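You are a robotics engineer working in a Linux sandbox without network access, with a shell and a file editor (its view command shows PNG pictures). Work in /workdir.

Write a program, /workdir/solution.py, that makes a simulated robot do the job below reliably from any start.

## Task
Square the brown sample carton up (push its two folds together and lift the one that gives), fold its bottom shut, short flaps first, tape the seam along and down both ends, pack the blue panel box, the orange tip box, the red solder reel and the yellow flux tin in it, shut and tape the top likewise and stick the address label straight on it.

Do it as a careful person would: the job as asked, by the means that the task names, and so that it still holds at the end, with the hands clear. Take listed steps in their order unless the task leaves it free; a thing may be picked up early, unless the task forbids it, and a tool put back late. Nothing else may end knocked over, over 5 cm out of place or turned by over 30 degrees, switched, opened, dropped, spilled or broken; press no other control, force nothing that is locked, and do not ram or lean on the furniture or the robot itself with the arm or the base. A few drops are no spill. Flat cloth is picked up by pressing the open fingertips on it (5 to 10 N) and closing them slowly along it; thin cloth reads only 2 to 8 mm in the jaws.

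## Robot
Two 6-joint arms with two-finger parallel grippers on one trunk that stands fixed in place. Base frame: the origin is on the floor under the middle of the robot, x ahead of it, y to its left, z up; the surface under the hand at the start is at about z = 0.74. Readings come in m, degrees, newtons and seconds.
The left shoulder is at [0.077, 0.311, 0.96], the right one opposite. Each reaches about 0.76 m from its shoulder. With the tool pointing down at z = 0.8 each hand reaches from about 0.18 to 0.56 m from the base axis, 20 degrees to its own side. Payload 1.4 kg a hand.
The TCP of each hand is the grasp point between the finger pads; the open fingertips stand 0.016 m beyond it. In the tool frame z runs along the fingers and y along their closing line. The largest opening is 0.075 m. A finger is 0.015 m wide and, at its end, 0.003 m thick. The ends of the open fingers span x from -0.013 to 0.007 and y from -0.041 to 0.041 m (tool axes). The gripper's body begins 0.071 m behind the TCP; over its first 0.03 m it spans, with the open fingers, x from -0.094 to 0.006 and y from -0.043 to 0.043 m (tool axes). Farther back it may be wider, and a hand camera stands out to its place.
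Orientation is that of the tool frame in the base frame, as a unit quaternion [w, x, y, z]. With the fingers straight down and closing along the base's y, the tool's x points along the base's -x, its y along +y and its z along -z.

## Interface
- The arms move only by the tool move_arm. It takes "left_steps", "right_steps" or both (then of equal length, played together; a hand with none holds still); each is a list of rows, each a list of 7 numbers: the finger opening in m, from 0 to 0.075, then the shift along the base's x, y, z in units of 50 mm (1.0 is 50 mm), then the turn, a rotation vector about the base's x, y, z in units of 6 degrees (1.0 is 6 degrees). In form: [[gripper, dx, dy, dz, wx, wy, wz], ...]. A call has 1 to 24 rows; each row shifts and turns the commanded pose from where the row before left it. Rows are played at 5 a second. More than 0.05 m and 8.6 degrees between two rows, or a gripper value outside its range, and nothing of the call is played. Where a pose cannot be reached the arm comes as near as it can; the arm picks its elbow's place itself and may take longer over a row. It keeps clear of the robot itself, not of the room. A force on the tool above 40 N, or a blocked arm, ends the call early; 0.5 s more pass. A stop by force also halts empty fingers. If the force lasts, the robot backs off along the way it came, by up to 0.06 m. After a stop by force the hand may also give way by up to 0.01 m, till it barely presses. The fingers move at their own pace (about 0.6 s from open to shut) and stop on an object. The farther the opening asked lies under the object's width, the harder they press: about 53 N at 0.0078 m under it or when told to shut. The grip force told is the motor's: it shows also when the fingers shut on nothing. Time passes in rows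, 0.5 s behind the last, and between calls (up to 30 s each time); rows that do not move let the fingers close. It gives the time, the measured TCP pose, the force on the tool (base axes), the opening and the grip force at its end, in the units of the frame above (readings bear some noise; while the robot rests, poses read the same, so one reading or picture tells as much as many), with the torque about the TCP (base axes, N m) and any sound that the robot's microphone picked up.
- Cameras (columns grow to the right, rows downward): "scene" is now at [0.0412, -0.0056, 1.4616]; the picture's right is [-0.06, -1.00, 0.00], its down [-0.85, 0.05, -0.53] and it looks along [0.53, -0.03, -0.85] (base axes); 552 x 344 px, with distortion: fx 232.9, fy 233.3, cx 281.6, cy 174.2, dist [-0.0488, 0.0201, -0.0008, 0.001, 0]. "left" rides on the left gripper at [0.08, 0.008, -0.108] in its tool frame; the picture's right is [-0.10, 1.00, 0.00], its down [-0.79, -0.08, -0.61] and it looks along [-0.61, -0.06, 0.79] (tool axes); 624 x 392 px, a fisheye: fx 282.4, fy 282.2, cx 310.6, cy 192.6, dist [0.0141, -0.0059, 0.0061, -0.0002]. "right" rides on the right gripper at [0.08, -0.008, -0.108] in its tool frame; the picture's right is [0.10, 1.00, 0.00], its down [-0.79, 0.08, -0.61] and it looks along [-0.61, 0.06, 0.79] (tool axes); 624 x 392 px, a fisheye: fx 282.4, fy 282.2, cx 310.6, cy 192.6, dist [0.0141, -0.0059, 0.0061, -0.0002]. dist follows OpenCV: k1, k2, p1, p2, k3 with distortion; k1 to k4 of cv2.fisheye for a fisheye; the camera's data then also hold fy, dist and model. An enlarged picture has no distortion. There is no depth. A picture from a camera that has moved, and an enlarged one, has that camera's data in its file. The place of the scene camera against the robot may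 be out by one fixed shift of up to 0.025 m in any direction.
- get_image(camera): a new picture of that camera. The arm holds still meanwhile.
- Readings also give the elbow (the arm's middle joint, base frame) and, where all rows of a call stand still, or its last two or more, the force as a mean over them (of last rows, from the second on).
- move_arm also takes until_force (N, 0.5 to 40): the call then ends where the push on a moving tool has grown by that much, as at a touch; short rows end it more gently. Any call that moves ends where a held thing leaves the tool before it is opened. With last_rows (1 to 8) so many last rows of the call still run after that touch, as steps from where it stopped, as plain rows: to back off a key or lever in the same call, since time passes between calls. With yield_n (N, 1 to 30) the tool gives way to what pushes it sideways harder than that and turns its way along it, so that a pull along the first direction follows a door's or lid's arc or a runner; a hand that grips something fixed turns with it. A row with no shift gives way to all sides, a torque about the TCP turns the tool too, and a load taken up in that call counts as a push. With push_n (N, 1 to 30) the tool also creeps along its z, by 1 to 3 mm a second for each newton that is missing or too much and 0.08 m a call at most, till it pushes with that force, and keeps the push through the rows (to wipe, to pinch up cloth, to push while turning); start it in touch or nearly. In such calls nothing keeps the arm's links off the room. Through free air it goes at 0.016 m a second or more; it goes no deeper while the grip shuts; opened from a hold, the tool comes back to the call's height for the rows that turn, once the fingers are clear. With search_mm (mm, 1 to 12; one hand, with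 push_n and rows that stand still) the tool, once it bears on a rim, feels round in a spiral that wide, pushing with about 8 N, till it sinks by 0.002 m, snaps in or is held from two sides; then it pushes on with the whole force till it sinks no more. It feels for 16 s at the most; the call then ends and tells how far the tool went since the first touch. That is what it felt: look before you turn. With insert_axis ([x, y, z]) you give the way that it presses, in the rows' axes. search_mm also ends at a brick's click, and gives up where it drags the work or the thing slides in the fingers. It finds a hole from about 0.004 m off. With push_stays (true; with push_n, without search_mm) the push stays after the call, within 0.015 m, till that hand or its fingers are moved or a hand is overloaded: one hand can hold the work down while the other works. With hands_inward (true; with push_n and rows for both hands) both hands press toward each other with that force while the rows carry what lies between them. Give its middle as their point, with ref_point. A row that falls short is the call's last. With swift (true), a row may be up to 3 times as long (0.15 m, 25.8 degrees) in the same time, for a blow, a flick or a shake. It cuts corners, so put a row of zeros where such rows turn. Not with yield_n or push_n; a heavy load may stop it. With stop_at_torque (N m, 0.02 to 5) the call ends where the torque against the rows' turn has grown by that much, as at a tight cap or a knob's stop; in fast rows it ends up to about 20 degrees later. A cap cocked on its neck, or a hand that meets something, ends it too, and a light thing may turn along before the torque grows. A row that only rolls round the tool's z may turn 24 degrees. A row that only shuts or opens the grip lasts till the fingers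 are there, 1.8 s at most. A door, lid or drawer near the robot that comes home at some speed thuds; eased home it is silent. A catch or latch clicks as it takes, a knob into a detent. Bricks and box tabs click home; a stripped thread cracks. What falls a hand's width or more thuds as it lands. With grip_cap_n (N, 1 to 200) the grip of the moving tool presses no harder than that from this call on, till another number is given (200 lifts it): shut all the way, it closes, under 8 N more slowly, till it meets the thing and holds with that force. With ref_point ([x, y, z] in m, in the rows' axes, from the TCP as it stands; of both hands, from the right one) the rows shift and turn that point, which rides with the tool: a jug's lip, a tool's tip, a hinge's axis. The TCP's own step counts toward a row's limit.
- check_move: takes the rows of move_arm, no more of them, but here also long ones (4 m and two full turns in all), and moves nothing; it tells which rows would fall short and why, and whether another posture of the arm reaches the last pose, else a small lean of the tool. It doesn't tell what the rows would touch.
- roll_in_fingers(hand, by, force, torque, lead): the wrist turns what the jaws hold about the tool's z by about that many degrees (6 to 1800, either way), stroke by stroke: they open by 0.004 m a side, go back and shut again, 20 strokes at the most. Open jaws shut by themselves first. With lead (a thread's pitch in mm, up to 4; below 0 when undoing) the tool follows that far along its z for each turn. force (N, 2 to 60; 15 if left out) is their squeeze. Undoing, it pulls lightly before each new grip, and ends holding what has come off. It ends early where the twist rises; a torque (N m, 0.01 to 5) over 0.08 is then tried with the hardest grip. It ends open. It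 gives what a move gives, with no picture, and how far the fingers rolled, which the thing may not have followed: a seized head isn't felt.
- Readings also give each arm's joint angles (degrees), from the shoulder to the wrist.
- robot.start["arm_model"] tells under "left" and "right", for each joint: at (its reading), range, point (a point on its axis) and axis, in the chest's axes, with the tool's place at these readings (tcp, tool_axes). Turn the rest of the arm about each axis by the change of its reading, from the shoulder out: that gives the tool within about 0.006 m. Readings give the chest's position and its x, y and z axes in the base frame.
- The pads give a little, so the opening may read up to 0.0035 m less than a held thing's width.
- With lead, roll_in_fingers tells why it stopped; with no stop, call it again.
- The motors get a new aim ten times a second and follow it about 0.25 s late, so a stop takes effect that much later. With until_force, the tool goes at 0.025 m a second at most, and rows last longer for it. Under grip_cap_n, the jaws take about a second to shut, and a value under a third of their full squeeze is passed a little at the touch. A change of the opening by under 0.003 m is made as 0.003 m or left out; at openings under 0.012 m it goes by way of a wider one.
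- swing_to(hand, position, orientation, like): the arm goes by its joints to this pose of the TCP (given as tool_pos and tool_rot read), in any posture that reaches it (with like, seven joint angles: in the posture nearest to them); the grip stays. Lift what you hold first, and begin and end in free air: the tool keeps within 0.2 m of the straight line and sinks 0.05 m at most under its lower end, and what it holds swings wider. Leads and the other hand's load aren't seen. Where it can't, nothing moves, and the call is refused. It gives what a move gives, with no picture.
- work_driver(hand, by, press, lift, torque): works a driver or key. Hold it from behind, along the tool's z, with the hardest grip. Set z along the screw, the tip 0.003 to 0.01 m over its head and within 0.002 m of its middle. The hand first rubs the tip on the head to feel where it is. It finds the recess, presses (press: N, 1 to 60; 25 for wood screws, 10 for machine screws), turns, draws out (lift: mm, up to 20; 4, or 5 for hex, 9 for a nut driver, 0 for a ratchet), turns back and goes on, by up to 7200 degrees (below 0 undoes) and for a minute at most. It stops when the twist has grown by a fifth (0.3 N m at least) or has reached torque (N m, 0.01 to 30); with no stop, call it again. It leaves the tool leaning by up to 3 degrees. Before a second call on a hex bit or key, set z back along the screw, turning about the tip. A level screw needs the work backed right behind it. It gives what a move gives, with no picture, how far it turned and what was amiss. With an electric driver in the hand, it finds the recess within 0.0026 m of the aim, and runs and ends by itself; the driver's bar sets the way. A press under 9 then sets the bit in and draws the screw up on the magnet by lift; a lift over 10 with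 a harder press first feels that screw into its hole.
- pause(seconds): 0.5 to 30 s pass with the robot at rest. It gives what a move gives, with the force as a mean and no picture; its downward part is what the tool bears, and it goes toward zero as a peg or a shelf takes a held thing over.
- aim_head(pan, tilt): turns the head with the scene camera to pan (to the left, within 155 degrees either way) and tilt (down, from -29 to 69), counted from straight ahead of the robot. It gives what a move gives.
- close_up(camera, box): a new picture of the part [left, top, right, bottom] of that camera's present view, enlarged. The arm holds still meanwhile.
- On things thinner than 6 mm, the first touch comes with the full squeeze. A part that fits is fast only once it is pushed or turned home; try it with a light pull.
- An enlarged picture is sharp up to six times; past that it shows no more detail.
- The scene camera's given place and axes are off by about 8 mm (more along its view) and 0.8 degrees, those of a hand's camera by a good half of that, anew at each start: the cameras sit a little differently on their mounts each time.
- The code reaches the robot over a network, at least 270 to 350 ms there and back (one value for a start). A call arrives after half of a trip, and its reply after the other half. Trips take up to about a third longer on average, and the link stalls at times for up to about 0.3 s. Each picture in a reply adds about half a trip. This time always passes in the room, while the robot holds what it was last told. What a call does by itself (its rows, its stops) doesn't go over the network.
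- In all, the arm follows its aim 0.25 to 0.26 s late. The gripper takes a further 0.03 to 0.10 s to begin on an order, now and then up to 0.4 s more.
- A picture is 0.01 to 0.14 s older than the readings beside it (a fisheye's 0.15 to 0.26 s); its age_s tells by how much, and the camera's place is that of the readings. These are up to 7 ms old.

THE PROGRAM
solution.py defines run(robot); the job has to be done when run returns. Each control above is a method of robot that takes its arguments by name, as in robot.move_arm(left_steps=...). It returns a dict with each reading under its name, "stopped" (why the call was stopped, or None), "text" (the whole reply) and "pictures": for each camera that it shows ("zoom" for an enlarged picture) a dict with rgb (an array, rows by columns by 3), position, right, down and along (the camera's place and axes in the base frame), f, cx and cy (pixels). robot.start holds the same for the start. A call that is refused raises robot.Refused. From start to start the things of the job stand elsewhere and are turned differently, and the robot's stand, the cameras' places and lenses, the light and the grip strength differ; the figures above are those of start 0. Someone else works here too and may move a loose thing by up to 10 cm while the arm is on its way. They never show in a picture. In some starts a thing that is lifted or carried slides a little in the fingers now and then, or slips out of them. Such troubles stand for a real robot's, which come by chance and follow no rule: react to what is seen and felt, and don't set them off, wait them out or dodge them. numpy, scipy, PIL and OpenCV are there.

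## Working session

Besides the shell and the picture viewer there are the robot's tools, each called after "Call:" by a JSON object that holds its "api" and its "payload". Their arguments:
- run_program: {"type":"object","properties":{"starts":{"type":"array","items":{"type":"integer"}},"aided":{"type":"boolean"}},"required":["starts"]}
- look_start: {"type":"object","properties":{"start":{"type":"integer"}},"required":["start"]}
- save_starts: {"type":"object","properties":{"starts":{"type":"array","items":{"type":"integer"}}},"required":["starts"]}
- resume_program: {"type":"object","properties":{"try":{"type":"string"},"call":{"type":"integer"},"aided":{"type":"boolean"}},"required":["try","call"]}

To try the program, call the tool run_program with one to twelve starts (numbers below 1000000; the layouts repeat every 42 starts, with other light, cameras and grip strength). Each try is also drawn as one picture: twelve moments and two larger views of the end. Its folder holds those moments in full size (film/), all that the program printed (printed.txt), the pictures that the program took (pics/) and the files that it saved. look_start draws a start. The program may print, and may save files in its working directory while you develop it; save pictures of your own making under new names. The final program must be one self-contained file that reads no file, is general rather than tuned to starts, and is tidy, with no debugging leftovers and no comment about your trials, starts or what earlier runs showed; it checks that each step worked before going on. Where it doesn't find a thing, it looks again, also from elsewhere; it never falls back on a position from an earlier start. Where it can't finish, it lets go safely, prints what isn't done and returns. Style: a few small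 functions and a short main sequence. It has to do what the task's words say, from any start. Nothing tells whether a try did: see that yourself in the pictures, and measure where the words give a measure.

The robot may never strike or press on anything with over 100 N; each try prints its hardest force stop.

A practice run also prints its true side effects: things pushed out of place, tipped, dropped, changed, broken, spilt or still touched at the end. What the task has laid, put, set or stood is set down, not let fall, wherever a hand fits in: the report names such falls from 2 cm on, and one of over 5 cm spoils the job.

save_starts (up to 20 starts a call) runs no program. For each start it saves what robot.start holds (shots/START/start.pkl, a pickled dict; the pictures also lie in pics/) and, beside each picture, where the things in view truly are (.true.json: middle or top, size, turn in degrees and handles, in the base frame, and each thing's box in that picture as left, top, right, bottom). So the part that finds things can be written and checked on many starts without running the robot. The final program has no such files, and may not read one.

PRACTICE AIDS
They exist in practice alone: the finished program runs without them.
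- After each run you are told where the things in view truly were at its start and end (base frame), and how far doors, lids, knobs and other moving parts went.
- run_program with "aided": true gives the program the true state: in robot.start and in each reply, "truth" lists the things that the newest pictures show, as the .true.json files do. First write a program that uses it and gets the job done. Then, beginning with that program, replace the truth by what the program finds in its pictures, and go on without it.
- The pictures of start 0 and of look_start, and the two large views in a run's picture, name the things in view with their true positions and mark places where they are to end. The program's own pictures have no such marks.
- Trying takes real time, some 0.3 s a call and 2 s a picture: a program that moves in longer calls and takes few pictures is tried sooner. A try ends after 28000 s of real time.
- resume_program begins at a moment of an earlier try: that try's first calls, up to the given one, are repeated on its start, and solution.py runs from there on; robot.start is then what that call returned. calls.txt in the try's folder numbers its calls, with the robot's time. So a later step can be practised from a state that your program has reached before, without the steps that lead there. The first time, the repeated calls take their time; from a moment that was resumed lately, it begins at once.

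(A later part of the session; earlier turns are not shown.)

View /workdir/view/a.png

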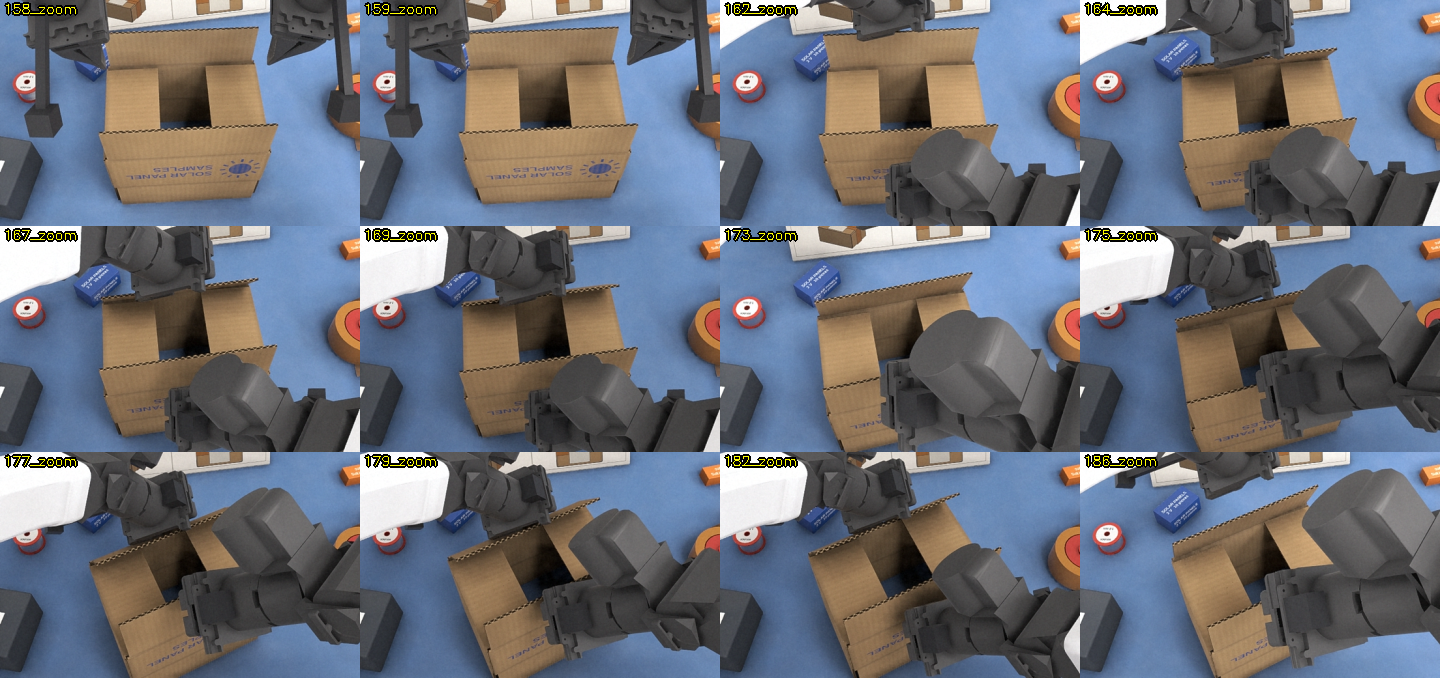

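```bash
cd /workdir; ls; ls dev; cat dev/base.py; cat dev/mk dev/state dev/last dev/v
```

```text
__pycache__
dev
pics
runs
shots
solution.py
start0
view
_state.py
base.py
e1.py
e10.py
e11.py
e12.py
e13.py
e2.py
e3.py
e4.py
e5.py
e6.py
e7.py
e8.py
e9.py
last
lay.py
mk
ortho.py
rig.py
s1.py
scene0.py
state
tile.py
v
import numpy as np, cv2, pickle
from scipy.spatial.transform import Rotation as Ro
np.set_printoptions(precision=4,suppress=True,linewidth=200)
SIDE={'left':1,'right':-1}
def A(*a): return np.array(a,float)
def unit(v): v=np.asarray(v,float); return v/np.linalg.norm(v)
def rot(axis,deg): return Ro.from_rotvec(unit(axis)*np.radians(deg)).as_matrix()
X,Y,Z=np.eye(3)
def q2R(q): return Ro.from_quat([q[1],q[2],q[3],q[0]]).as_matrix()
def R2q(R): q=Ro.from_matrix(R).as_quat(); return [q[3],q[0],q[1],q[2]]
def rv(R): return Ro.from_matrix(R).as_rotvec()
def frame(z,x):
    z=unit(z); x=unit(np.asarray(x,float)-z*np.dot(x,z)); return np.column_stack([x,np.cross(z,x),z])
DOWN=frame(-Z,-X)
LO=A(-148,-88,2,-88,2,-118); HI=A(173,118,175,88,178,118)
def fk(h,q,all=False):
    s=SIDE[h]; q=list(q)
    if len(q)==7: q=q[:2]+q[3:]
    R=rot(Z,-s*q[0]); p=A(.06,.3*s,.96)+R@A(.02,0,0); pts=[p]
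    R=R@rot(Y,q[1]); p=p+R@A(0,0,.264); pts.append(p)
    R=R@rot(Y,q[2]-90); p=p+R@A(.245,0,.06); pts.append(p)
    R=R@rot(Y,q[3]); p=p+R@A(.074,0,0); pts.append(p)
    R=R@rot(Z,s*(q[4]-90))@rot(X,-s*q[5]); p=p+R@A(.1663,0,-.044)
    R=R@np.array([[0,0,1.],[0,1,0],[-1,0,0]])
    return (p,R,pts) if all else (p,R)
def ik(h,p,R):
    s=SIDE[h]; w=p-.1663*R[:,2]-.044*R[:,0]-A(.06,.3*s,.96)
    yaw=np.degrees(np.arctan2(w[1],w[0])); B=rot(Z,yaw); w=B.T@w; Rl=B.T@R
    side=np.degrees(np.arcsin(np.clip(Rl[1,2],-1,1))); pit=np.degrees(np.arctan2(-Rl[2,2],Rl[0,2]))
    if pit<-90: pit+=360
    M=(rot(Y,pit)@rot(Z,side)).T@Rl
    roll=np.degrees(np.arctan2(M[2,1],M[1,1]))
    u=w-rot(Y,pit)@A(.074,0,0)-A(.02,0,0); d=np.hypot(u[0],u[2]); l1,l2=.264,np.hypot(.245,.06)
    c=(l1*l1+d*d-l2*l2)/(2*l1*d)
    if abs(c)>1: return None
    q2=np.degrees(np.arctan2(u[0],u[2])-np.arccos(c))
    f=u-rot(Y,q2)@A(0,0,.264)
    fp=np.degrees(np.arctan2(-f[2],f[0])+np.arctan2(.06,.245))
    return A(-s*yaw,q2,(fp-q2+90+90)%360-90,(pit-fp+180)%360-180,90+s*side,-s*roll)
def margin(h,p,R):
    q=ik(h,p,R)
    return -99 if q is None else min((q-LO).min(),(HI-q).min(),q[2]-16)
#!/bin/bash
cd /workdir; cat dev/base.py dev/rig.py "$@" > solution.py; python3 -m py_compile solution.py && date +%T
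#!/usr/bin/env python3
import sys,pickle,glob
d=glob.glob('/workdir/runs/%03d_*'%int(sys.argv[1]))[0]
open('/workdir/dev/_state.py','w').write('STATE=%r\n'%pickle.load(open(d+'/state.pkl','rb'))[int(sys.argv[2])])
#!/bin/bash
ls -d /workdir/runs/* | sort | tail -${1:-1} | head -1
#!/bin/bash
# tile the last run's pictures: v cols width pattern [n-th last run]
cd /workdir; R=$(dev/last ${4:-1}); python3 dev/tile.py view/a.png $1 $2 $(ls $R/pics/*.png | grep -v /000_ | grep -E "${3:-.}")
```

```bash
cd /workdir; cat dev/rig.py
```

```text
LOG=[]
def log(*a):
    s=' '.join(str(np.round(x,4)) if isinstance(x,(np.ndarray,float)) else str(x) for x in a)
    open('log.txt','a').write(s+'\n')
def lerp(a,b,t):
    return (a[0]+(b[0]-a[0])*t, Ro.from_rotvec(rv(b[1]@a[1].T)*t).as_matrix()@a[1], a[2]+(b[2]-a[2])*t)
class Rig:
    def __init__(s,robot):
        s.r=robot; s.last=robot.start; s.cmd={}; s.n=0; s.truth={}
        for h in SIDE: s.cmd[h]=(*s.pose(h),min(.075,s.last[h+'_gripper_width']))
        s.note(robot.start); s.scene=robot.start['pictures'].get('scene'); s.hist={}; s.mem={}
        if 'STATE' in globals():
            s.n,s.cmd,s.scene,s.mem=pickle.loads(STATE); s.scene['rgb']=np.zeros((344,552,3))
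    def save(s):
        s.hist[s.n]=pickle.dumps((s.n,s.cmd,{k:v for k,v in s.scene.items() if k!='rgb'},s.mem)); pickle.dump(s.hist,open('state.pkl','wb'))
    def note(s,r):
        s.truth={t['name'].replace('brown sample carton','C'):t for t in r.get('truth',[])} or s.truth
    def pose(s,h): return np.array(s.last[h+'_tool_pos']),q2R(s.last[h+'_tool_rot'])
    def force(s,h): return np.array(s.last[h+'_ft_force'])
    def width(s,h): return s.last[h+'_gripper_width']
    def call(s,name,**k):
        s.save(); r=getattr(s.r,name)(**k); s.n+=1; s.note(r)
        if 't' in r: s.last=r
        return r
    def go(s,left=None,right=None,step=.03,turn=7,**opt):
        """left/right: list of (p,R,grip); None keeps"""
        paths={h:(p if isinstance(p,list) else [p]) for h,p in (('left',left),('right',right)) if p is not None}
        cur={h:s.cmd[h] for h in paths}; pts={h:[cur[h]] for h in paths}; way=[]
        for k in range(max(map(len,paths.values()))):
            nxt={}
            for h,p in paths.items():
                w=tuple(p[min(k,len(p)-1)])+(None,None)
                nxt[h]=tuple(cur[h][i] if w[i] is None else w[i] for i in range(3))
            n=max(max(np.linalg.norm(nxt[h][0]-cur[h][0])/step,np.degrees(np.linalg.norm(rv(nxt[h][1]@cur[h][1].T)))/turn) for h in paths)
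            n=max(1,int(np.ceil(n-1e-6)))
            for h in paths: pts[h]+=[lerp(cur[h],nxt[h],(i+1)/n) for i in range(n)]
            cur=nxt; way+=[k]*n
        N=len(pts[h])-1
        for a in range(0,N,24):
            b=min(N,a+24)
            rows={h+'_steps':[[float(np.clip(q[2],0,.075)),*map(float,(q[0]-p[0])/.05),*map(float,np.degrees(rv(q[1]@p[1].T))/6)] for p,q in zip(P[a:b],P[a+1:b+1])] for h,P in pts.items()}
            r=s.call('move_arm',**rows,**opt)
            for h in paths: s.cmd[h]=pts[h][b]
            extra=[l for l in r['text'].split('\n') if not l.startswith(('left_','right_','chest','head','t: ','left joints','right joints','truth'))]
            if extra: log('  !',s.n,str(extra)[:400])
            if any('out of reach' in l for l in extra) and not r['stopped']: r['stopped']='short'
            if r['stopped']:
                import re; m=re.search(r'row (\d+)',r['text']); s.done=way[min(N-1,a+(int(m[1])-1 if m else 0))]
                for h in paths: s.cmd[h]=(*s.pose(h),s.cmd[h][2])
                return False
        return True
    def hand(s,h,path,**k): return s.go(**{h:path},**k)
    def grip(s,h,w,**k): return s.hand(h,(None,None,w),**k)
    def shot(s,cam): return s.call('get_image',camera=cam)['pictures'][cam]
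    def zoom(s,cam,box): return s.call('close_up',camera=cam,box=[int(b) for b in box])['pictures']['zoom']
    def st(s,tag=''):
        s.save()
        o=[f'#{s.n} t={s.last["t"]}',tag]
        for h in SIDE:
            p,R=s.pose(h); o+=[h[0].upper(),p,'e',np.round((p-s.cmd[h][0])*1000).astype(int),'F',np.round(s.force(h)).astype(int),'w',s.width(h)]
        log(*o)
    def ct(s):
        c=s.truth.get('C'); o=[]
        if c: o+=['C',c['centre'],c['yaw'],c['tilt'],c['size']]
        o+=[''.join(w[0] for w in k.split()[1:])+'=%d'%t['now'] for k,t in sorted(s.truth.items()) if 'now' in t]
        log('   ',*o)
def project(pic,P):
    d=np.asarray(P,float)-pic['position']; x,y,z=d@pic['right'],d@pic['down'],d@pic['along']
    x,y=x/z,y/z; k=pic.get('dist')
    if k is not None and pic['model']=='fisheye':
        r=np.hypot(x,y)+1e-9; t=np.arctan(r); m=t*(1+k[0]*t**2+k[1]*t**4+k[2]*t**6+k[3]*t**8)/r; x,y=x*m,y*m
    elif k is not None:
        r2=x*x+y*y; m=1+k[0]*r2+k[1]*r2*r2+k[4]*r2**3
        x,y=x*m+2*k[2]*x*y+k[3]*(r2+2*x*x),y*m+k[2]*(r2+2*y*y)+2*k[3]*x*y
    return np.stack([pic['f']*x+pic['cx'],pic.get('fy',pic['f'])*y+pic['cy']],-1)
def rays(pic,uv):
    uv=np.asarray(uv,float); K=np.array([[pic['f'],0,pic['cx']],[0,pic.get('fy',pic['f']),pic['cy']],[0,0,1]]); k=pic.get('dist')
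    f=uv.reshape(-1,1,2)
    if k is not None and pic['model']=='fisheye': n=cv2.fisheye.undistortPoints(f,K,np.array(k,float))
    else: n=cv2.undistortPoints(f,K,None if k is None else np.array(k,float))
    n=n.reshape(uv.shape)
    return n[...,:1]*np.array(pic['right'])+n[...,1:]*np.array(pic['down'])+np.array(pic['along'])
def on_z(pic,uv,z):
    d=rays(pic,uv); o=np.array(pic['position']); return o+d*((z-o[2])/d[...,2:])
def look_pose(h,target,dist,az,el,roll=0):
    """tool pose so that the hand camera sits dist from target, looking along azimuth az, el below the horizon"""
    d=rot(Z,az)@rot(Y,el)@X; right=rot(d,roll)@rot(Z,az)@Y; C=np.column_stack([right,np.cross(d,right),d])
    s=SIDE[h]; Ct=np.column_stack([A(-.1*s,1,0),A(-.79,-.08*s,-.61),A(-.61,-.06*s,.79)]); U,_,V=np.linalg.svd(Ct); Ct=U@V
    R=C@Ct.T
    return np.asarray(target)-d*dist-R@A(.08,.008*s,-.108),R

def zoom_at(g,cam,P,half):
    ref=g.scene if cam=='scene' else g.shot(cam)
    u=project(ref,P); k=ref['f']/np.linalg.norm(np.asarray(P)-ref['position'])*half
    H,W=ref['rgb'].shape[:2]
    return g.zoom(cam,[max(0,u[0]-1.6*k),max(0,u[1]-k),min(W,u[0]+1.6*k),min(H,u[1]+k)])

def tipat(tip,R,w=None):
    return (np.asarray(tip)-R@A(-.003,0,.016),R,w)
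def peek(g,tag='',P=A(.39,0,.80),half=.19):
    pic=zoom_at(g,'scene',P,half); g.st(tag); g.ct(); return pic

def tipof(g,h):
    p,R=g.pose(h); return p+R@A(-.003,0,.016)
KP=A(80,80,80,10,10,10)
def jac(h,q):
    p,R=fk(h,q); J=np.zeros((6,6))
    for j in range(6):
        d=np.array(q,float); d[j]+=.01; p2,R2=fk(h,d); J[:3,j]=(p2-p)/np.radians(.01); J[3:,j]=rv(R2@R.T)/np.radians(.01)
    return J
def loaded(h,pose,F,at=None,T=np.zeros(3)):
    """command that makes the hand at pose push with F at point at"""
    p,R=pose[:2]; q=ik(h,p,R); at=p+R@A(-.003,0,.016) if at is None else at
    tau=jac(h,q).T@np.r_[F,np.cross(at-p,F)+T]
    return (*fk(h,q+np.degrees(tau/KP)),*pose[2:])
def springF(g,h):
    q=np.delete(g.last[h+'_joint angles'],2); qc=ik(h,*g.cmd[h][:2])
    return np.round(qc-q,1),np.round(np.linalg.solve(jac(h,q).T,KP*np.radians(qc-q)),1)
def resync(g):
    for h in SIDE: g.cmd[h]=(*g.pose(h),g.cmd[h][2])
def cpose(g):
    C=g.truth['C']; u=rot(Z,C['yaw'])@X; return A(*C['centre'][:2],.74),u,np.cross(Z,u)
ROL=A(.141,-.05,0)
def ggrasp(phi,flip,gx,gz=0.):
    z=A(np.sin(np.radians(phi)),0,-np.cos(np.radians(phi)))
    return A(gx,-.017,gz),frame(z,X if flip else -X)
def gunpose(P,m,beta):
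    b=np.radians(beta); x=-(np.cos(b)*Z+np.sin(b)*m); y=np.sin(b)*Z-np.cos(b)*m
    R=np.column_stack([x,y,np.cross(x,y)]); return P-R@ROL,R
def comp(a,b,w=None): return (a[0]+a[1]@b[0],a[1]@b[1],w)
def up(a,dz,w=None): return (a[0]+Z*dz,a[1],w)
def guntruth(g):
    t=g.truth['red tape gun']; return A(*t['centre']),rot(Z,t['yaw'])
def gt(g):
    t=g.truth.get('red tape gun'); log('    gun',t)
GCOM=A(.015,0,-.003)
def gunhand(G,k,F=np.zeros(3),W=4.):
    pose=comp(G,k,0); P=G[0]+G[1]@ROL; c=G[0]+G[1]@GCOM
    return loaded('right',pose,F,P,np.cross(c-P,W*Z)+0) if W==0 else loaded('right',pose,F+W*Z,P,np.cross(c-P,W*Z))
def gunread(g,k):
    p,R=g.pose('right'); Rg=R@k[1].T; return p-Rg@k[0],Rg
def roller(g,k):
    p,R=gunread(g,k); return p+R@ROL
def jmove(g,h,pose,n=8,**k):
    q0=ik(h,*g.cmd[h][:2]); q1=ik(h,*pose[:2]); w=pose[2] if len(pose)>2 else None
    return g.hand(h,[(*fk(h,q0+(q1-q0)*t),w) for t in np.linspace(0,1,n+1)[1:]],**k)
def wrench(g,h):
    q=np.delete(g.last[h+'_joint angles'],2); qc=ik(h,*g.cmd[h][:2]); return np.round(qc-q,1)

CORNER=A(.006,0,.015)
def sidehand(h,P,u,F,lean=30,roll=50,Fx=0*Z):
    """closed fingertips' corner at P, pushing along the carton's axis u (u points right)"""
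    s=SIDE[h]; n=s*u; v=np.cross(Z,u)
    R=rot(np.cross(Z,n),-lean)@frame(-Z,-v*np.cos(np.radians(roll))+n*np.sin(np.radians(roll)))
    return loaded(h,(P-R@CORNER,R,0),F*n+Fx,P)
def both(c,u,half,F,**k):
    return {h:sidehand(h,c-SIDE[h]*half*u,u,F,**k) for h in SIDE}
def path2(L): return {h:[x[h] for x in L] for h in SIDE}
def stand(g):
    """standing carton: centre on table, u (to the right wall), v"""
    T=g.truth; a,b=A(*T['C left wall']['centre']),A(*T['C right wall']['centre'])
    c=(a+b)/2; c[2]=.74; u=unit((b-a)*A(1,1,0)); return c,u,np.cross(Z,u)
def vee(H,u,th,F,off=0,w=.03):
    v=np.cross(Z,u); t=np.radians(th); e=H+.152*(np.cos(t)*u+np.sin(t)*Z); b=np.cos(t/2)*u+np.sin(t/2)*Z
    return loaded('right',tipat(e-b*((w/2)/np.tan(t/2)-off),rot(v,min(55,90-th/2))@frame(-Z,-v),w),F)
def through(g,tries=4,**k):
    """go on after stops for a lost hold"""
    for i in range(tries):
        if g.go(**k): return True
        for h in SIDE:
            if isinstance(k.get(h),list): k[h]=k[h][min(g.done,len(k[h])-1):]
def crease(a): return np.interp(a,[-5,10,35,90,140],[0,.26,.26,.17,.13])
def shortf(c,u,zh,a,r,k=1,lean=15,inpl=1.5,off=0):
    o={}; v=np.cross(Z,u)
    for h,s in SIDE.items():
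        n=s*u; t=np.radians(a); R=rot(np.cross(Z,n),-lean)@rot(u,20)@frame(-Z,-v); nn=np.cos(t)*n-np.sin(t)*Z; e=np.sin(t)*n+np.cos(t)*Z
        o[h]=loaded(h,tipat(A(*c[:2],zh)-.112*n+r*e-(.005+off)*nn-.005*v,R,0),k*(nn*crease(a)/r-e*inpl*(a>5)*(a<80)))
    return o
def longf(c,u,zh,a,r,k=1,lean=30,inpl=2,off=0,near='right',dy=.015):
    o={}; v=np.cross(Z,u)
    for h,s in SIDE.items():
        n=v if h==near else -v; t=np.radians(a); R=rot(v,-s*lean)@rot(u,25)@frame(-Z,-v); nn=np.cos(t)*n-np.sin(t)*Z; e=np.sin(t)*n+np.cos(t)*Z
        o[h]=loaded(h,tipat(A(*c[:2],zh)-.0765*n+r*e-(.004+.008*np.cos(t)+off)*nn-s*dy*u,R,0),k*(nn*1.5*crease(a)/r-e*inpl*(a>5)*(a<80)))
    return o
def longf(c,u,zh,a,r,k=1,inpl=1.5,off=0,M=1.5):
    o={}; v=np.cross(Z,u); t=np.radians(a)
    for h,s in SIDE.items():
        n=-s*v; nn=np.cos(t)*n-np.sin(t)*Z; e=np.sin(t)*n+np.cos(t)*Z
        R=rot(u,22-min(a,90)/9 if h=='left' else 25+min(a,90)/4.5)@rot(v,-s*32)@frame(-Z,-s*u)
        over=.011*max(0,1-a/40)*(h=='left')
        o[h]=loaded(h,tipat(A(*c[:2],zh)-.0765*n+r*e-(.005+over+off)*nn,R,0),k*(nn*M*crease(a)/r-e*inpl*(a>5)*(a<80)))
    return o
def long1(c,u,zh,h,a,r=.06,k=1,off=0,M=1.5,dz=0):
    """hand h folds its long flap, the other backs the opposite wall"""
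    v=np.cross(Z,u); t=np.radians(a); o={}; s=SIDE[h]; n=-s*v
    ori=lambda h,p: rot(u,p)@rot(v,-SIDE[h]*32)@frame(-Z,-SIDE[h]*u)
    nn=np.cos(t)*n-np.sin(t)*Z; e=np.sin(t)*n+np.cos(t)*Z; C=A(*c[:2],zh+dz)
    F=k*(nn*M*crease(a)/r-e*3*np.interp(a,[0,10,45,80],[0,1,.5,0]))
    over=.011*max(0,1-a/40)*(h=='left')
    o[h]=loaded(h,tipat(C-.0765*n+r*e-(.005+over+off)*nn,ori(h,22-min(a,90)/9 if h=='left' else 25+min(a,90)/6),0),F)
    b='left' if h=='right' else 'right'
    o[b]=loaded(b,tipat(C+(.0785+.003+off+.011*(b=='left'))*n-.02*Z,ori(b,18 if b=='left' else 38),0),-n*(F@n))
    return o
```

View /workdir/start0/pics/000_scene.png

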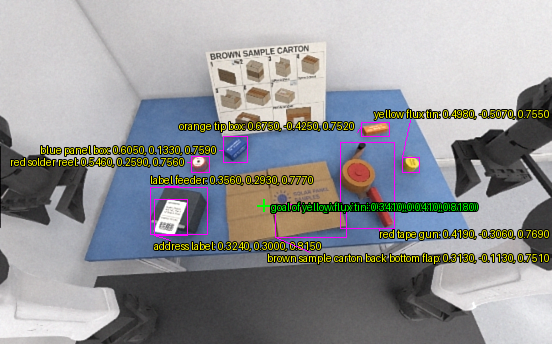

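```bash
cd /workdir; cat dev/e12.py dev/e13.py; ls runs; cat runs/028*/log.txt | tail -50; cat start0/pics/000_scene.json | head -60; ls shots/0 shots/0/pics
```

```text
def run(robot):
    g=Rig(robot)
    u=-Y; v=X; P=A(.37,-.05,.86)
    c=A(.345,-.062,.74); H=c+.11*u+.002*Z-.01*v
    peek(g,'off',P)
    c,u,v=stand(g); c=c-.036*v+.0785*Z
    g.go(**path2([both(c+.12*Z,u,.16,0),both(c,u,.14,0)]))
    u2=-Y; e=A(.39,-.02,.9)
    L=[both(c,u,.113,0),both(c,u,.113,4),both(A(c[0],c[1],.90),u,.113,4),both(A(c[0]+.02,c[1],.925),u,.113,4),both(A(c[0]+.05,c[1],.94),u,.113,4)]
    L+=[both(A(c[0]+.05,c[1],.94)*(1-t)+t*(e+.03*Z),unit(u*(1-t)+t*u2),.113,4) for t in (.33,.66,1)]+[both(e,u2,.113,4)]
    g.go(**path2(L),step=.008,turn=3); peek(g,'set',P,.2)
    g.go(**path2([both(e,u2,.113,0),both(e,u2,.15,0),both(e+.13*Z,u2,.17,0)]),step=.008); peek(g,'off',P,.2)
    c,u,v=stand(g); log(c,u); g.mem['c']=c,u
    R=rot(u,15)@frame(-Z,-v)
    g.go(left=[tipat(c-.112*u+.27*Z,R,.04),tipat(c-.112*u+.20*Z,R,.04)]); g.grip('left',0)
    g.go(left=loaded('left',tipat(c-.112*u+.20*Z,R,0),-8*Z+2*u)); peek(g,'pinched',P,.2)
    def fl(a,M,r=.06,lean=15):
        n=-u; t=np.radians(a); R=rot(np.cross(Z,n),-lean)@rot(u,20)@frame(-Z,-v); nn=np.cos(t)*n-np.sin(t)*Z
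        return loaded('right',tipat(c+.1685*Z-.112*n+r*(np.sin(t)*n+np.cos(t)*Z)-.005*nn-.005*v,R,0),nn*M/r)
    g.go(right=[fl(-25,0),fl(-5,0)])
    for a,M in ((10,.1),(25,.15),(45,.15),(70,.15),(90,.15),(115,.15),(140,.15),(150,.2),(110,.05),(90,0),(50,0)):
        g.go(right=fl(a,M,.06 if a<100 else .05),step=.008); peek(g,'a%d'%a,P,.2); log('   tip',(tipof(g,'right')-A(*g.truth['C right bottom flap']['pivot']))@np.array([u,v,Z]).T,'F',g.force('right')@np.array([u,v,Z]).T)
def run(robot):
    g=Rig(robot); P=A(.39,-.02,.88)
    peek(g,'start',P,.17); zh=.9125
    for h in ('left','right'):
        c,u,v=stand(g) if 'C left wall' in g.truth else (c,u,v)
        Lf=lambda a,r=.06,**k: long1(c,u,zh,h,a,r,**k)
        b='left' if h=='right' else 'right'
        top=Lf(0,k=0,off=.022,dz=.045); top[b]=up(top[b],.065*(b=='right')+.03*(b=='left'),0)
        g.go(**path2([top,Lf(0,k=0,off=.022),Lf(0,k=0)]),step=.015); peek(g,'l0',P,.17)
        for L in ([10,20,30],[45,60],[75,90,97]):
            g.go(**path2([Lf(a,.06 if a<70 else .055) for a in L]),step=.008); peek(g,'l%d'%L[-1],P,.17)
        g.call('pause',seconds=20)
        L=[Lf(a,k=0,off=.015) for a in (80,55,30)]; top=Lf(0,k=0,off=.022,dz=.045); top[b]=up(top[b],.065*(b=='right')+.03*(b=='left'),0)
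        g.go(**path2(L+[top]),step=.012); peek(g,'out',P,.17)
002_start0
003_start0
004_start0
005_start0
006_start0
007_start0
008_start0
009_start0
010_start0
011_start0
012_start0
013_start0
014_start0
015_start0
016_start0
017_start0
018_start0
019_start0
020_start0
021_start0
022_start0
023_start0
024_start0
025_start0
026_start0
027_start0
028_start0
#116 t=247.9 start L [0.3735 0.0738 1.0515] e [-1 -1  1] F [-1  0 -1] w 0.0 R [ 0.3719 -0.1243  1.0468] e [-3 -3 -4] F [-1  0 -1] w 0.0
    C [0.311, -0.023, 0.864] -90.0 90 [0.22, 0.096, 0.004] bbf=0 bw=89 fbf=0 lbf=90 ltf=0 lw=90 rbf=88 rtf=0 rw=90
#119 t=255.3 l0 L [ 0.4779 -0.0123  0.9837] e [1 0 0] F [ 5 -2  1] w 0.0 R [ 0.2963 -0.0386  0.8978] e [-3 -5 -4] F [-2 -2 -1] w 0.0
    C [0.31, -0.024, 0.864] -90.0 90 [0.22, 0.096, 0.004] bbf=0 bw=90 fbf=0 ftf=0 lbf=89 lw=89 rbf=88 rtf=0 rw=89
#121 t=259.5 l30 L [ 0.4336 -0.0077  0.9707] e [40 -9 29] F [2 3 2] w 0.0 R [ 0.3015 -0.0392  0.9   ] e [-15  -4 -16] F [-5 -2  0] w 0.0
    C [0.31, -0.024, 0.864] -85.0 90 [0.22, 0.096, 0.004] bbf=29 bw=92 fbf=0 ftf=0 lbf=89 lw=87 rbf=88 rtf=0 rw=87
#123 t=261.5 l60 L [ 0.4294 -0.009   0.9688] e [ 45 -11  41] F [3 1 8] w 0.0 R [ 0.299  -0.0387  0.8989] e [-8 -5 -9] F [-2  1 -1] w 0.0
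    C [0.308, -0.024, 0.864] -85.0 90 [0.22, 0.096, 0.004] bbf=33 bw=92 fbf=0 ftf=1 lbf=89 lw=87 rbf=88 rtf=0 rw=87
#125 t=263.9 l97 L [ 0.4371 -0.014   0.9503] e [ 39 -14  48] F [3 0 7] w 0.0 R [ 0.2943 -0.0366  0.8965] e [-3 -3 -4] F [0 0 0] w 0.0
    C [0.305, -0.024, 0.864] -85.0 90 [0.22, 0.096, 0.004] bbf=38 btf=-1 bw=92 fbf=0 ftf=3 lbf=89 lw=87 rbf=88 rw=87
#128 t=290.3 out L [ 0.4968 -0.0126  1.0306] e [-2  0  2] F [-3  2 -2] w 0.0 R [ 0.2769 -0.0372  1.0058] e [-1 -4 -6] F [ 0  0 -1] w 0.0
    C [0.29, -0.028, 0.864] -80.0 90 [0.22, 0.096, 0.004] bbf=20 btf=0 bw=92 fbf=0 ftf=0 lbf=89 lw=87 rbf=88 rw=87
#130 t=294.1 l0 L [0.4598 0.0087 0.9068] e [8 1 3] F [4 0 1] w 0.0 R [ 0.2758 -0.0472  0.9776] e [-7 -4 -6] F [-3 -1 -1] w 0.0
    C [0.275, -0.033, 0.864] -78.0 90 [0.22, 0.096, 0.004] bbf=24 btf=0 bw=92 fbf=3 ftf=0 lbf=89 lw=87 rbf=88 rw=87
#132 t=297.5 l30 L [0.4501 0.0142 0.9033] e [27 11 12] F [4 3 0] w 0.0 R [ 0.2956 -0.0553  0.959 ] e [-23  -4  -5] F [-6 -4  5] w 0.0
    C [0.289, -0.044, 0.864] -67.0 90 [0.22, 0.096, 0.004] bbf=37 btf=1 bw=92 fbf=9 ftf=-1 lbf=89 lw=87 rbf=88 rw=87
#134 t=300.1 l60 L [0.4598 0.0147 0.9084] e [20  9 10] F [4 1 1] w 0.0 R [ 0.3044 -0.0596  0.918 ] e [-22  -9 -14] F [-5 -1  3] w 0.0
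    C [0.302, -0.044, 0.864] -65.0 90 [0.22, 0.096, 0.004] bbf=38 btf=1 bw=92 fbf=1 ftf=-2 lbf=89 lw=87 rbf=88 rw=87
#136 t=303.0 l97 L [0.4697 0.0143 0.9138] e [14  6  8] F [-1  3  1] w 0.0 R [ 0.3069 -0.0585  0.878 ] e [-13  -8 -11] F [-4 -1  3] w 0.0
    C [0.307, -0.044, 0.864] -66.0 90 [0.22, 0.096, 0.004] bbf=35 btf=0 bw=92 fbf=1 ftf=-2 lbf=89 lw=87 rbf=88 rw=87
#139 t=329.0 out L [0.4744 0.012  0.9759] e [ 0  1 -3] F [-1  0 -1] w 0.0 R [ 0.2599 -0.0507  1.0224] e [-1 -4 -6] F [ 0  0 -1] w 0.0
    C [0.298, -0.049, 0.864] -66.0 90 [0.22, 0.096, 0.004] bbf=20 btf=0 bw=92 fbf=1 ftf=0 lbf=89 lw=87 rbf=88 rw=87
{"position": [0.0412, -0.0056, 1.4616], "right": [-0.0635, -0.998, 0.0], "down": [-0.8479, 0.054, -0.5274], "along": [0.5264, -0.0335, -0.8496], "f": 232.9, "cx": 281.6, "cy": 174.2, "fy": 233.3, "dist": [-0.0488, 0.0201, -0.0008, 0.001, 0], "model": "radial", "age_s": 0.027}shots/0:
pics
start.pkl

shots/0/pics:
000_left.json
000_left.png
000_left.true.json
000_right.json
000_right.png
000_right.true.json
000_scene.json
000_scene.png
000_scene.true.json
```

```bash
cd /workdir; ls runs/002*/pics runs/003*/pics runs/026*/ runs/026*/pics view; cat runs/026*/calls.txt | tail -20; cat runs/026*/solution.py | tail -20
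```

```text
runs/002_start0/pics:
000_left.json
000_left.png
000_right.json
000_right.png
000_scene.json
000_scene.png
001_zoom.json
001_zoom.png
002_zoom.json
002_zoom.png
003_zoom.json
003_zoom.png
004_zoom.json
004_zoom.png
005_zoom.json
005_zoom.png
006_zoom.json
006_zoom.png
007_zoom.json
007_zoom.png
008_zoom.json
008_zoom.png

runs/003_start0/pics:
000_left.json
000_left.png
000_right.json
000_right.png
000_scene.json
000_scene.png
021_right.json
021_right.png
022_zoom.json
022_zoom.png

runs/026_start0/:
calls.txt
film
film.png
log.txt
pics
printed.txt
solution.py
state.pkl

runs/026_start0/pics:
149_zoom.json
149_zoom.png
151_zoom.json
151_zoom.png
155_zoom.json
155_zoom.png

view:
a.png
b.png
96 185.5 s move_arm
97 191.2 s move_arm
98 194.5 s move_arm
99 195.0 s close_up
100 200.9 s move_arm
101 201.3 s close_up
102 204.7 s move_arm
103 207.2 s move_arm
104 207.5 s close_up
105 209.3 s move_arm
106 209.7 s close_up
107 211.5 s move_arm
108 211.8 s close_up
109 214.5 s move_arm
110 214.8 s close_up
111 216.3 s move_arm
112 216.7 s close_up
113 242.7 s pause
114 247.5 s move_arm
115 247.9 s close_up
        over=.007*max(0,1-a/30)*(h=='left')
        o[h]=loaded(h,tipat(A(*c[:2],zh)-.0765*n+r*e-(.005+over+off)*nn,R,0),k*(nn*M*crease(a)/r-e*inpl*(a>5)*(a<80)))
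    return o
STATE=b'\x80\x04\x95\x17\x04\x00\x00\x00\x00\x00\x00(Kn}\x94(\x8c\x04left\x94\x8c\x16numpy._core.multiarray\x94\x8c\x0c_reconstruct\x94\x93\x94\x8c\x05numpy\x94\x8c\x07ndarray\x94\x93\x94K\x00\x85\x94C\x01b\x94\x87\x94R\x94(K\x01K\x03\x85\x94h\x05\x8c\x05dtype\x94\x93\x94\x8c\x02f8\x94\x89\x88\x87\x94R\x94(K\x03\x8c\x01<\x94NNNJ\xff\xff\xff\xffJ\xff\xff\xff\xffK\x00t\x94b\x89C\x18\xf0\xd8\xf4\x192\x98\xd7?\xc6\x84e,\xc0;\xb2?\xa6\xab\xe2\x9b]\xfc\xeb?\x94t\x94bh\x04h\x07K\x00\x85\x94h\t\x87\x94R\x94(K\x01K\x03K\x03\x86\x94h\x11\x89CH\x1e\xc6\\\xfe-X\xee\xbf=LrG\xe3\x04\x93\xbf\x13\x10\xa9\x9a\xb9H\xd4?\xe5\x12p\xe7~\xab\xb4\xbf\xe9\xa1\xd2E\xa8X\xef?2\x13\x8e\xa9\xe2\x92\xc7\xbfjj\xcf4\x9b\xa6\xd3\xbf\xbb4\x9b\x944\xa1\xc9\xbf\xe2\xaf\xa4\x99\xc7\xc5\xed\xbf\x94t\x94bG\x00\x00\x00\x00\x00\x00\x00\x00\x87\x94\x8c\x05right\x94h\x04h\x07K\x00\x85\x94h\t\x87\x94R\x94(K\x01K\x03\x85\x94h\x11\x89C\x18c\x03L|@\x98\xd7?\x0c\xcc\x9a\x9f\x7f\xa8\xbd\xbf\xb2\xa9L\xab\xbb\x04\xec?\x94t\x94bh\x04h\x07K\x00\x85\x94h\t\x87\x94R\x94(K\x01K\x03K\x03\x86\x94h\x11\x89CH\xc1e\x83\xa8\xbaT\xee\xbfM\xe4\xb1)\x91\xdb\x93?\x9d\xa0Y\xd2\x86\\\xd4?ZU\xe1\xd0\x07R\xb5?\xaa`\xc5\x803P\xef?\\I7%\xf8\x1f\xc8?L\xb9\xf8\xa3\xc8\xb0\xd3\xbf(\xcdM\xea\x13B\xca?\xe1\r\xbduT\xbb\xed\xbf\x94t\x94bG\x00\x00\x00\x00\x00\x00\x00\x00\x87\x94u}\x94(\x8c\x08position\x94h\x04h\x07K\x00\x85\x94h\t\x87\x94R\x94(K\x01K\x03\x85\x94h\x0e\x8c\x02f8\x94\x89\x88\x87\x94R\x94(K\x03h\x12NNNJ\xff\xff\xff\xffJ\xff\xff\xff\xffK\x00t\x94b\x89C\x18\x0e\xbe0\x99*\x18\xa5?\xc7\xba\xb8\x8d\x06\xf0v\xbfmV}\xae\xb6b\xf7?\x94t\x94bh\x1dh\x04h\x07K\x00\x85\x94h\t\x87\x94R\x94(K\x01K\x03\x85\x94h3\x89C\x18\xa8\xc6K7\x89A\xb0\xbfV\x0e-\xb2\x9d\xef\xef\xbf\x00\x00\x00\x00\x00\x00\x00\x00\x94t\x94b\x8c\x04down\x94h\x04h\x07K\x00\x85\x94h\t\x87\x94R\x94(K\x01K\x03\x85\x94h3\x89C\x18\xa7\xe8H.\xff!\xeb\xbf\xd9\xce\xf7S\xe3\xa5\xab?\xff!\xfd\xf6u\xe0\xe0\xbf\x94t\x94b\x8c\x05along\x94h\x04h\x07K\x00\x85\x94h\t\x87\x94R\x94(K\x01K\x03\x85\x94h3\x89C\x18*\xa9\x13\xd0D\xd8\xe0?\xf4\xfd\xd4x\xe9&\xa1\xbf\xab\xcf\xd5V\xec/\xeb\xbf\x94t\x94b\x8c\x01f\x94G@m\x1c\xcc\xcc\xcc\xcc\xcd\x8c\x02cx\x94G@q\x99\x99\x99\x99\x99\x9a\x8c\x02cy\x94G@e\xc6fffff\x8c\x02fy\x94G@m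)\x99\x99\x99\x99\x9a\x8c\x04dist\x94]\x94(G\xbf\xa8\xfcPH\x16\xf0\x07G?\x94\x95\x18*\x990\xbeG\xbfJ6\xe2\xeb\x1cC-G?PbM\xd2\xf1\xa9\xfcG\x00\x00\x00\x00\x00\x00\x00\x00e\x8c\x05model\x94\x8c\x06radial\x94\x8c\x05age_s\x94G?\x9b\xa5\xe3S\xf7\xce\xd9u}\x94\x8c\x01c\x94h\x04h\x07K\x00\x85\x94h\t\x87\x94R\x94(K\x01K\x03\x85\x94h\x0e\x8c\x02f8\x94\x89\x88\x87\x94R\x94(K\x03h\x12NNNJ\xff\xff\xff\xffJ\xff\xff\xff\xffK\x00t\x94b\x89C\x18\xa2E\xb6\xf3\xfd\xd4\xd8?\\d;\xdfO\x8d\x97\xbf\xaeG\xe1z\x14\xae\xe7?\x94t\x94bh\x04h\x07K\x00\x85\x94h\t\x87\x94R\x94(K\x01K\x03\x85\x94h\\\x89C\x18\x00\x00\x00\x00\x00\x00\x00\x00\x00\x00\x00\x00\x00\x00\xf0\xbf\x00\x00\x00\x00\x00\x00\x00\x00\x94t\x94b\x86\x94st\x94.'
def run(robot):
    g=Rig(robot); P=A(.39,-.02,.88)
    c=A(.388,-.023,.74); u=-Y; zh=.9085
    S=lambda a,r=.058,**k: shortf(c,u,zh,a,r,**k)
    g.go(**S(152,.055),step=.008); peek(g,'s',P,.17)
    g.call('pause',seconds=25)
    g.go(**path2([S(a,.05,k=0) for a in (130,110,90,60)]+[S(10,.13,k=0)]),step=.012); peek(g,'out',P,.17)
    c,u,v=stand(g); zh=.9125
    Lf=lambda a,r=.06,**k: longf(c,u,zh,a,r,**k)
    for a in (0,90):
        for h,p in Lf(a).items(): log(h,ik(h,*p[:2]))
    g.go(**path2([Lf(0,.13,k=0,off=.03),Lf(0,k=0,off=.03),Lf(0,k=0)]),step=.015); peek(g,'l0',P,.17)
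    for L in ([10,20,30],[45,60],[75,90,95]):
        g.go(**path2([Lf(a,.06 if a<70 else .052) for a in L]),step=.008); peek(g,'l%d'%L[-1],P,.17)
    g.call('pause',seconds=20)
    g.go(**path2([Lf(a,k=0) for a in (80,60,40,20)]+[Lf(0,.14,k=0,off=.02)]),step=.012); peek(g,'out',P,.17)
```

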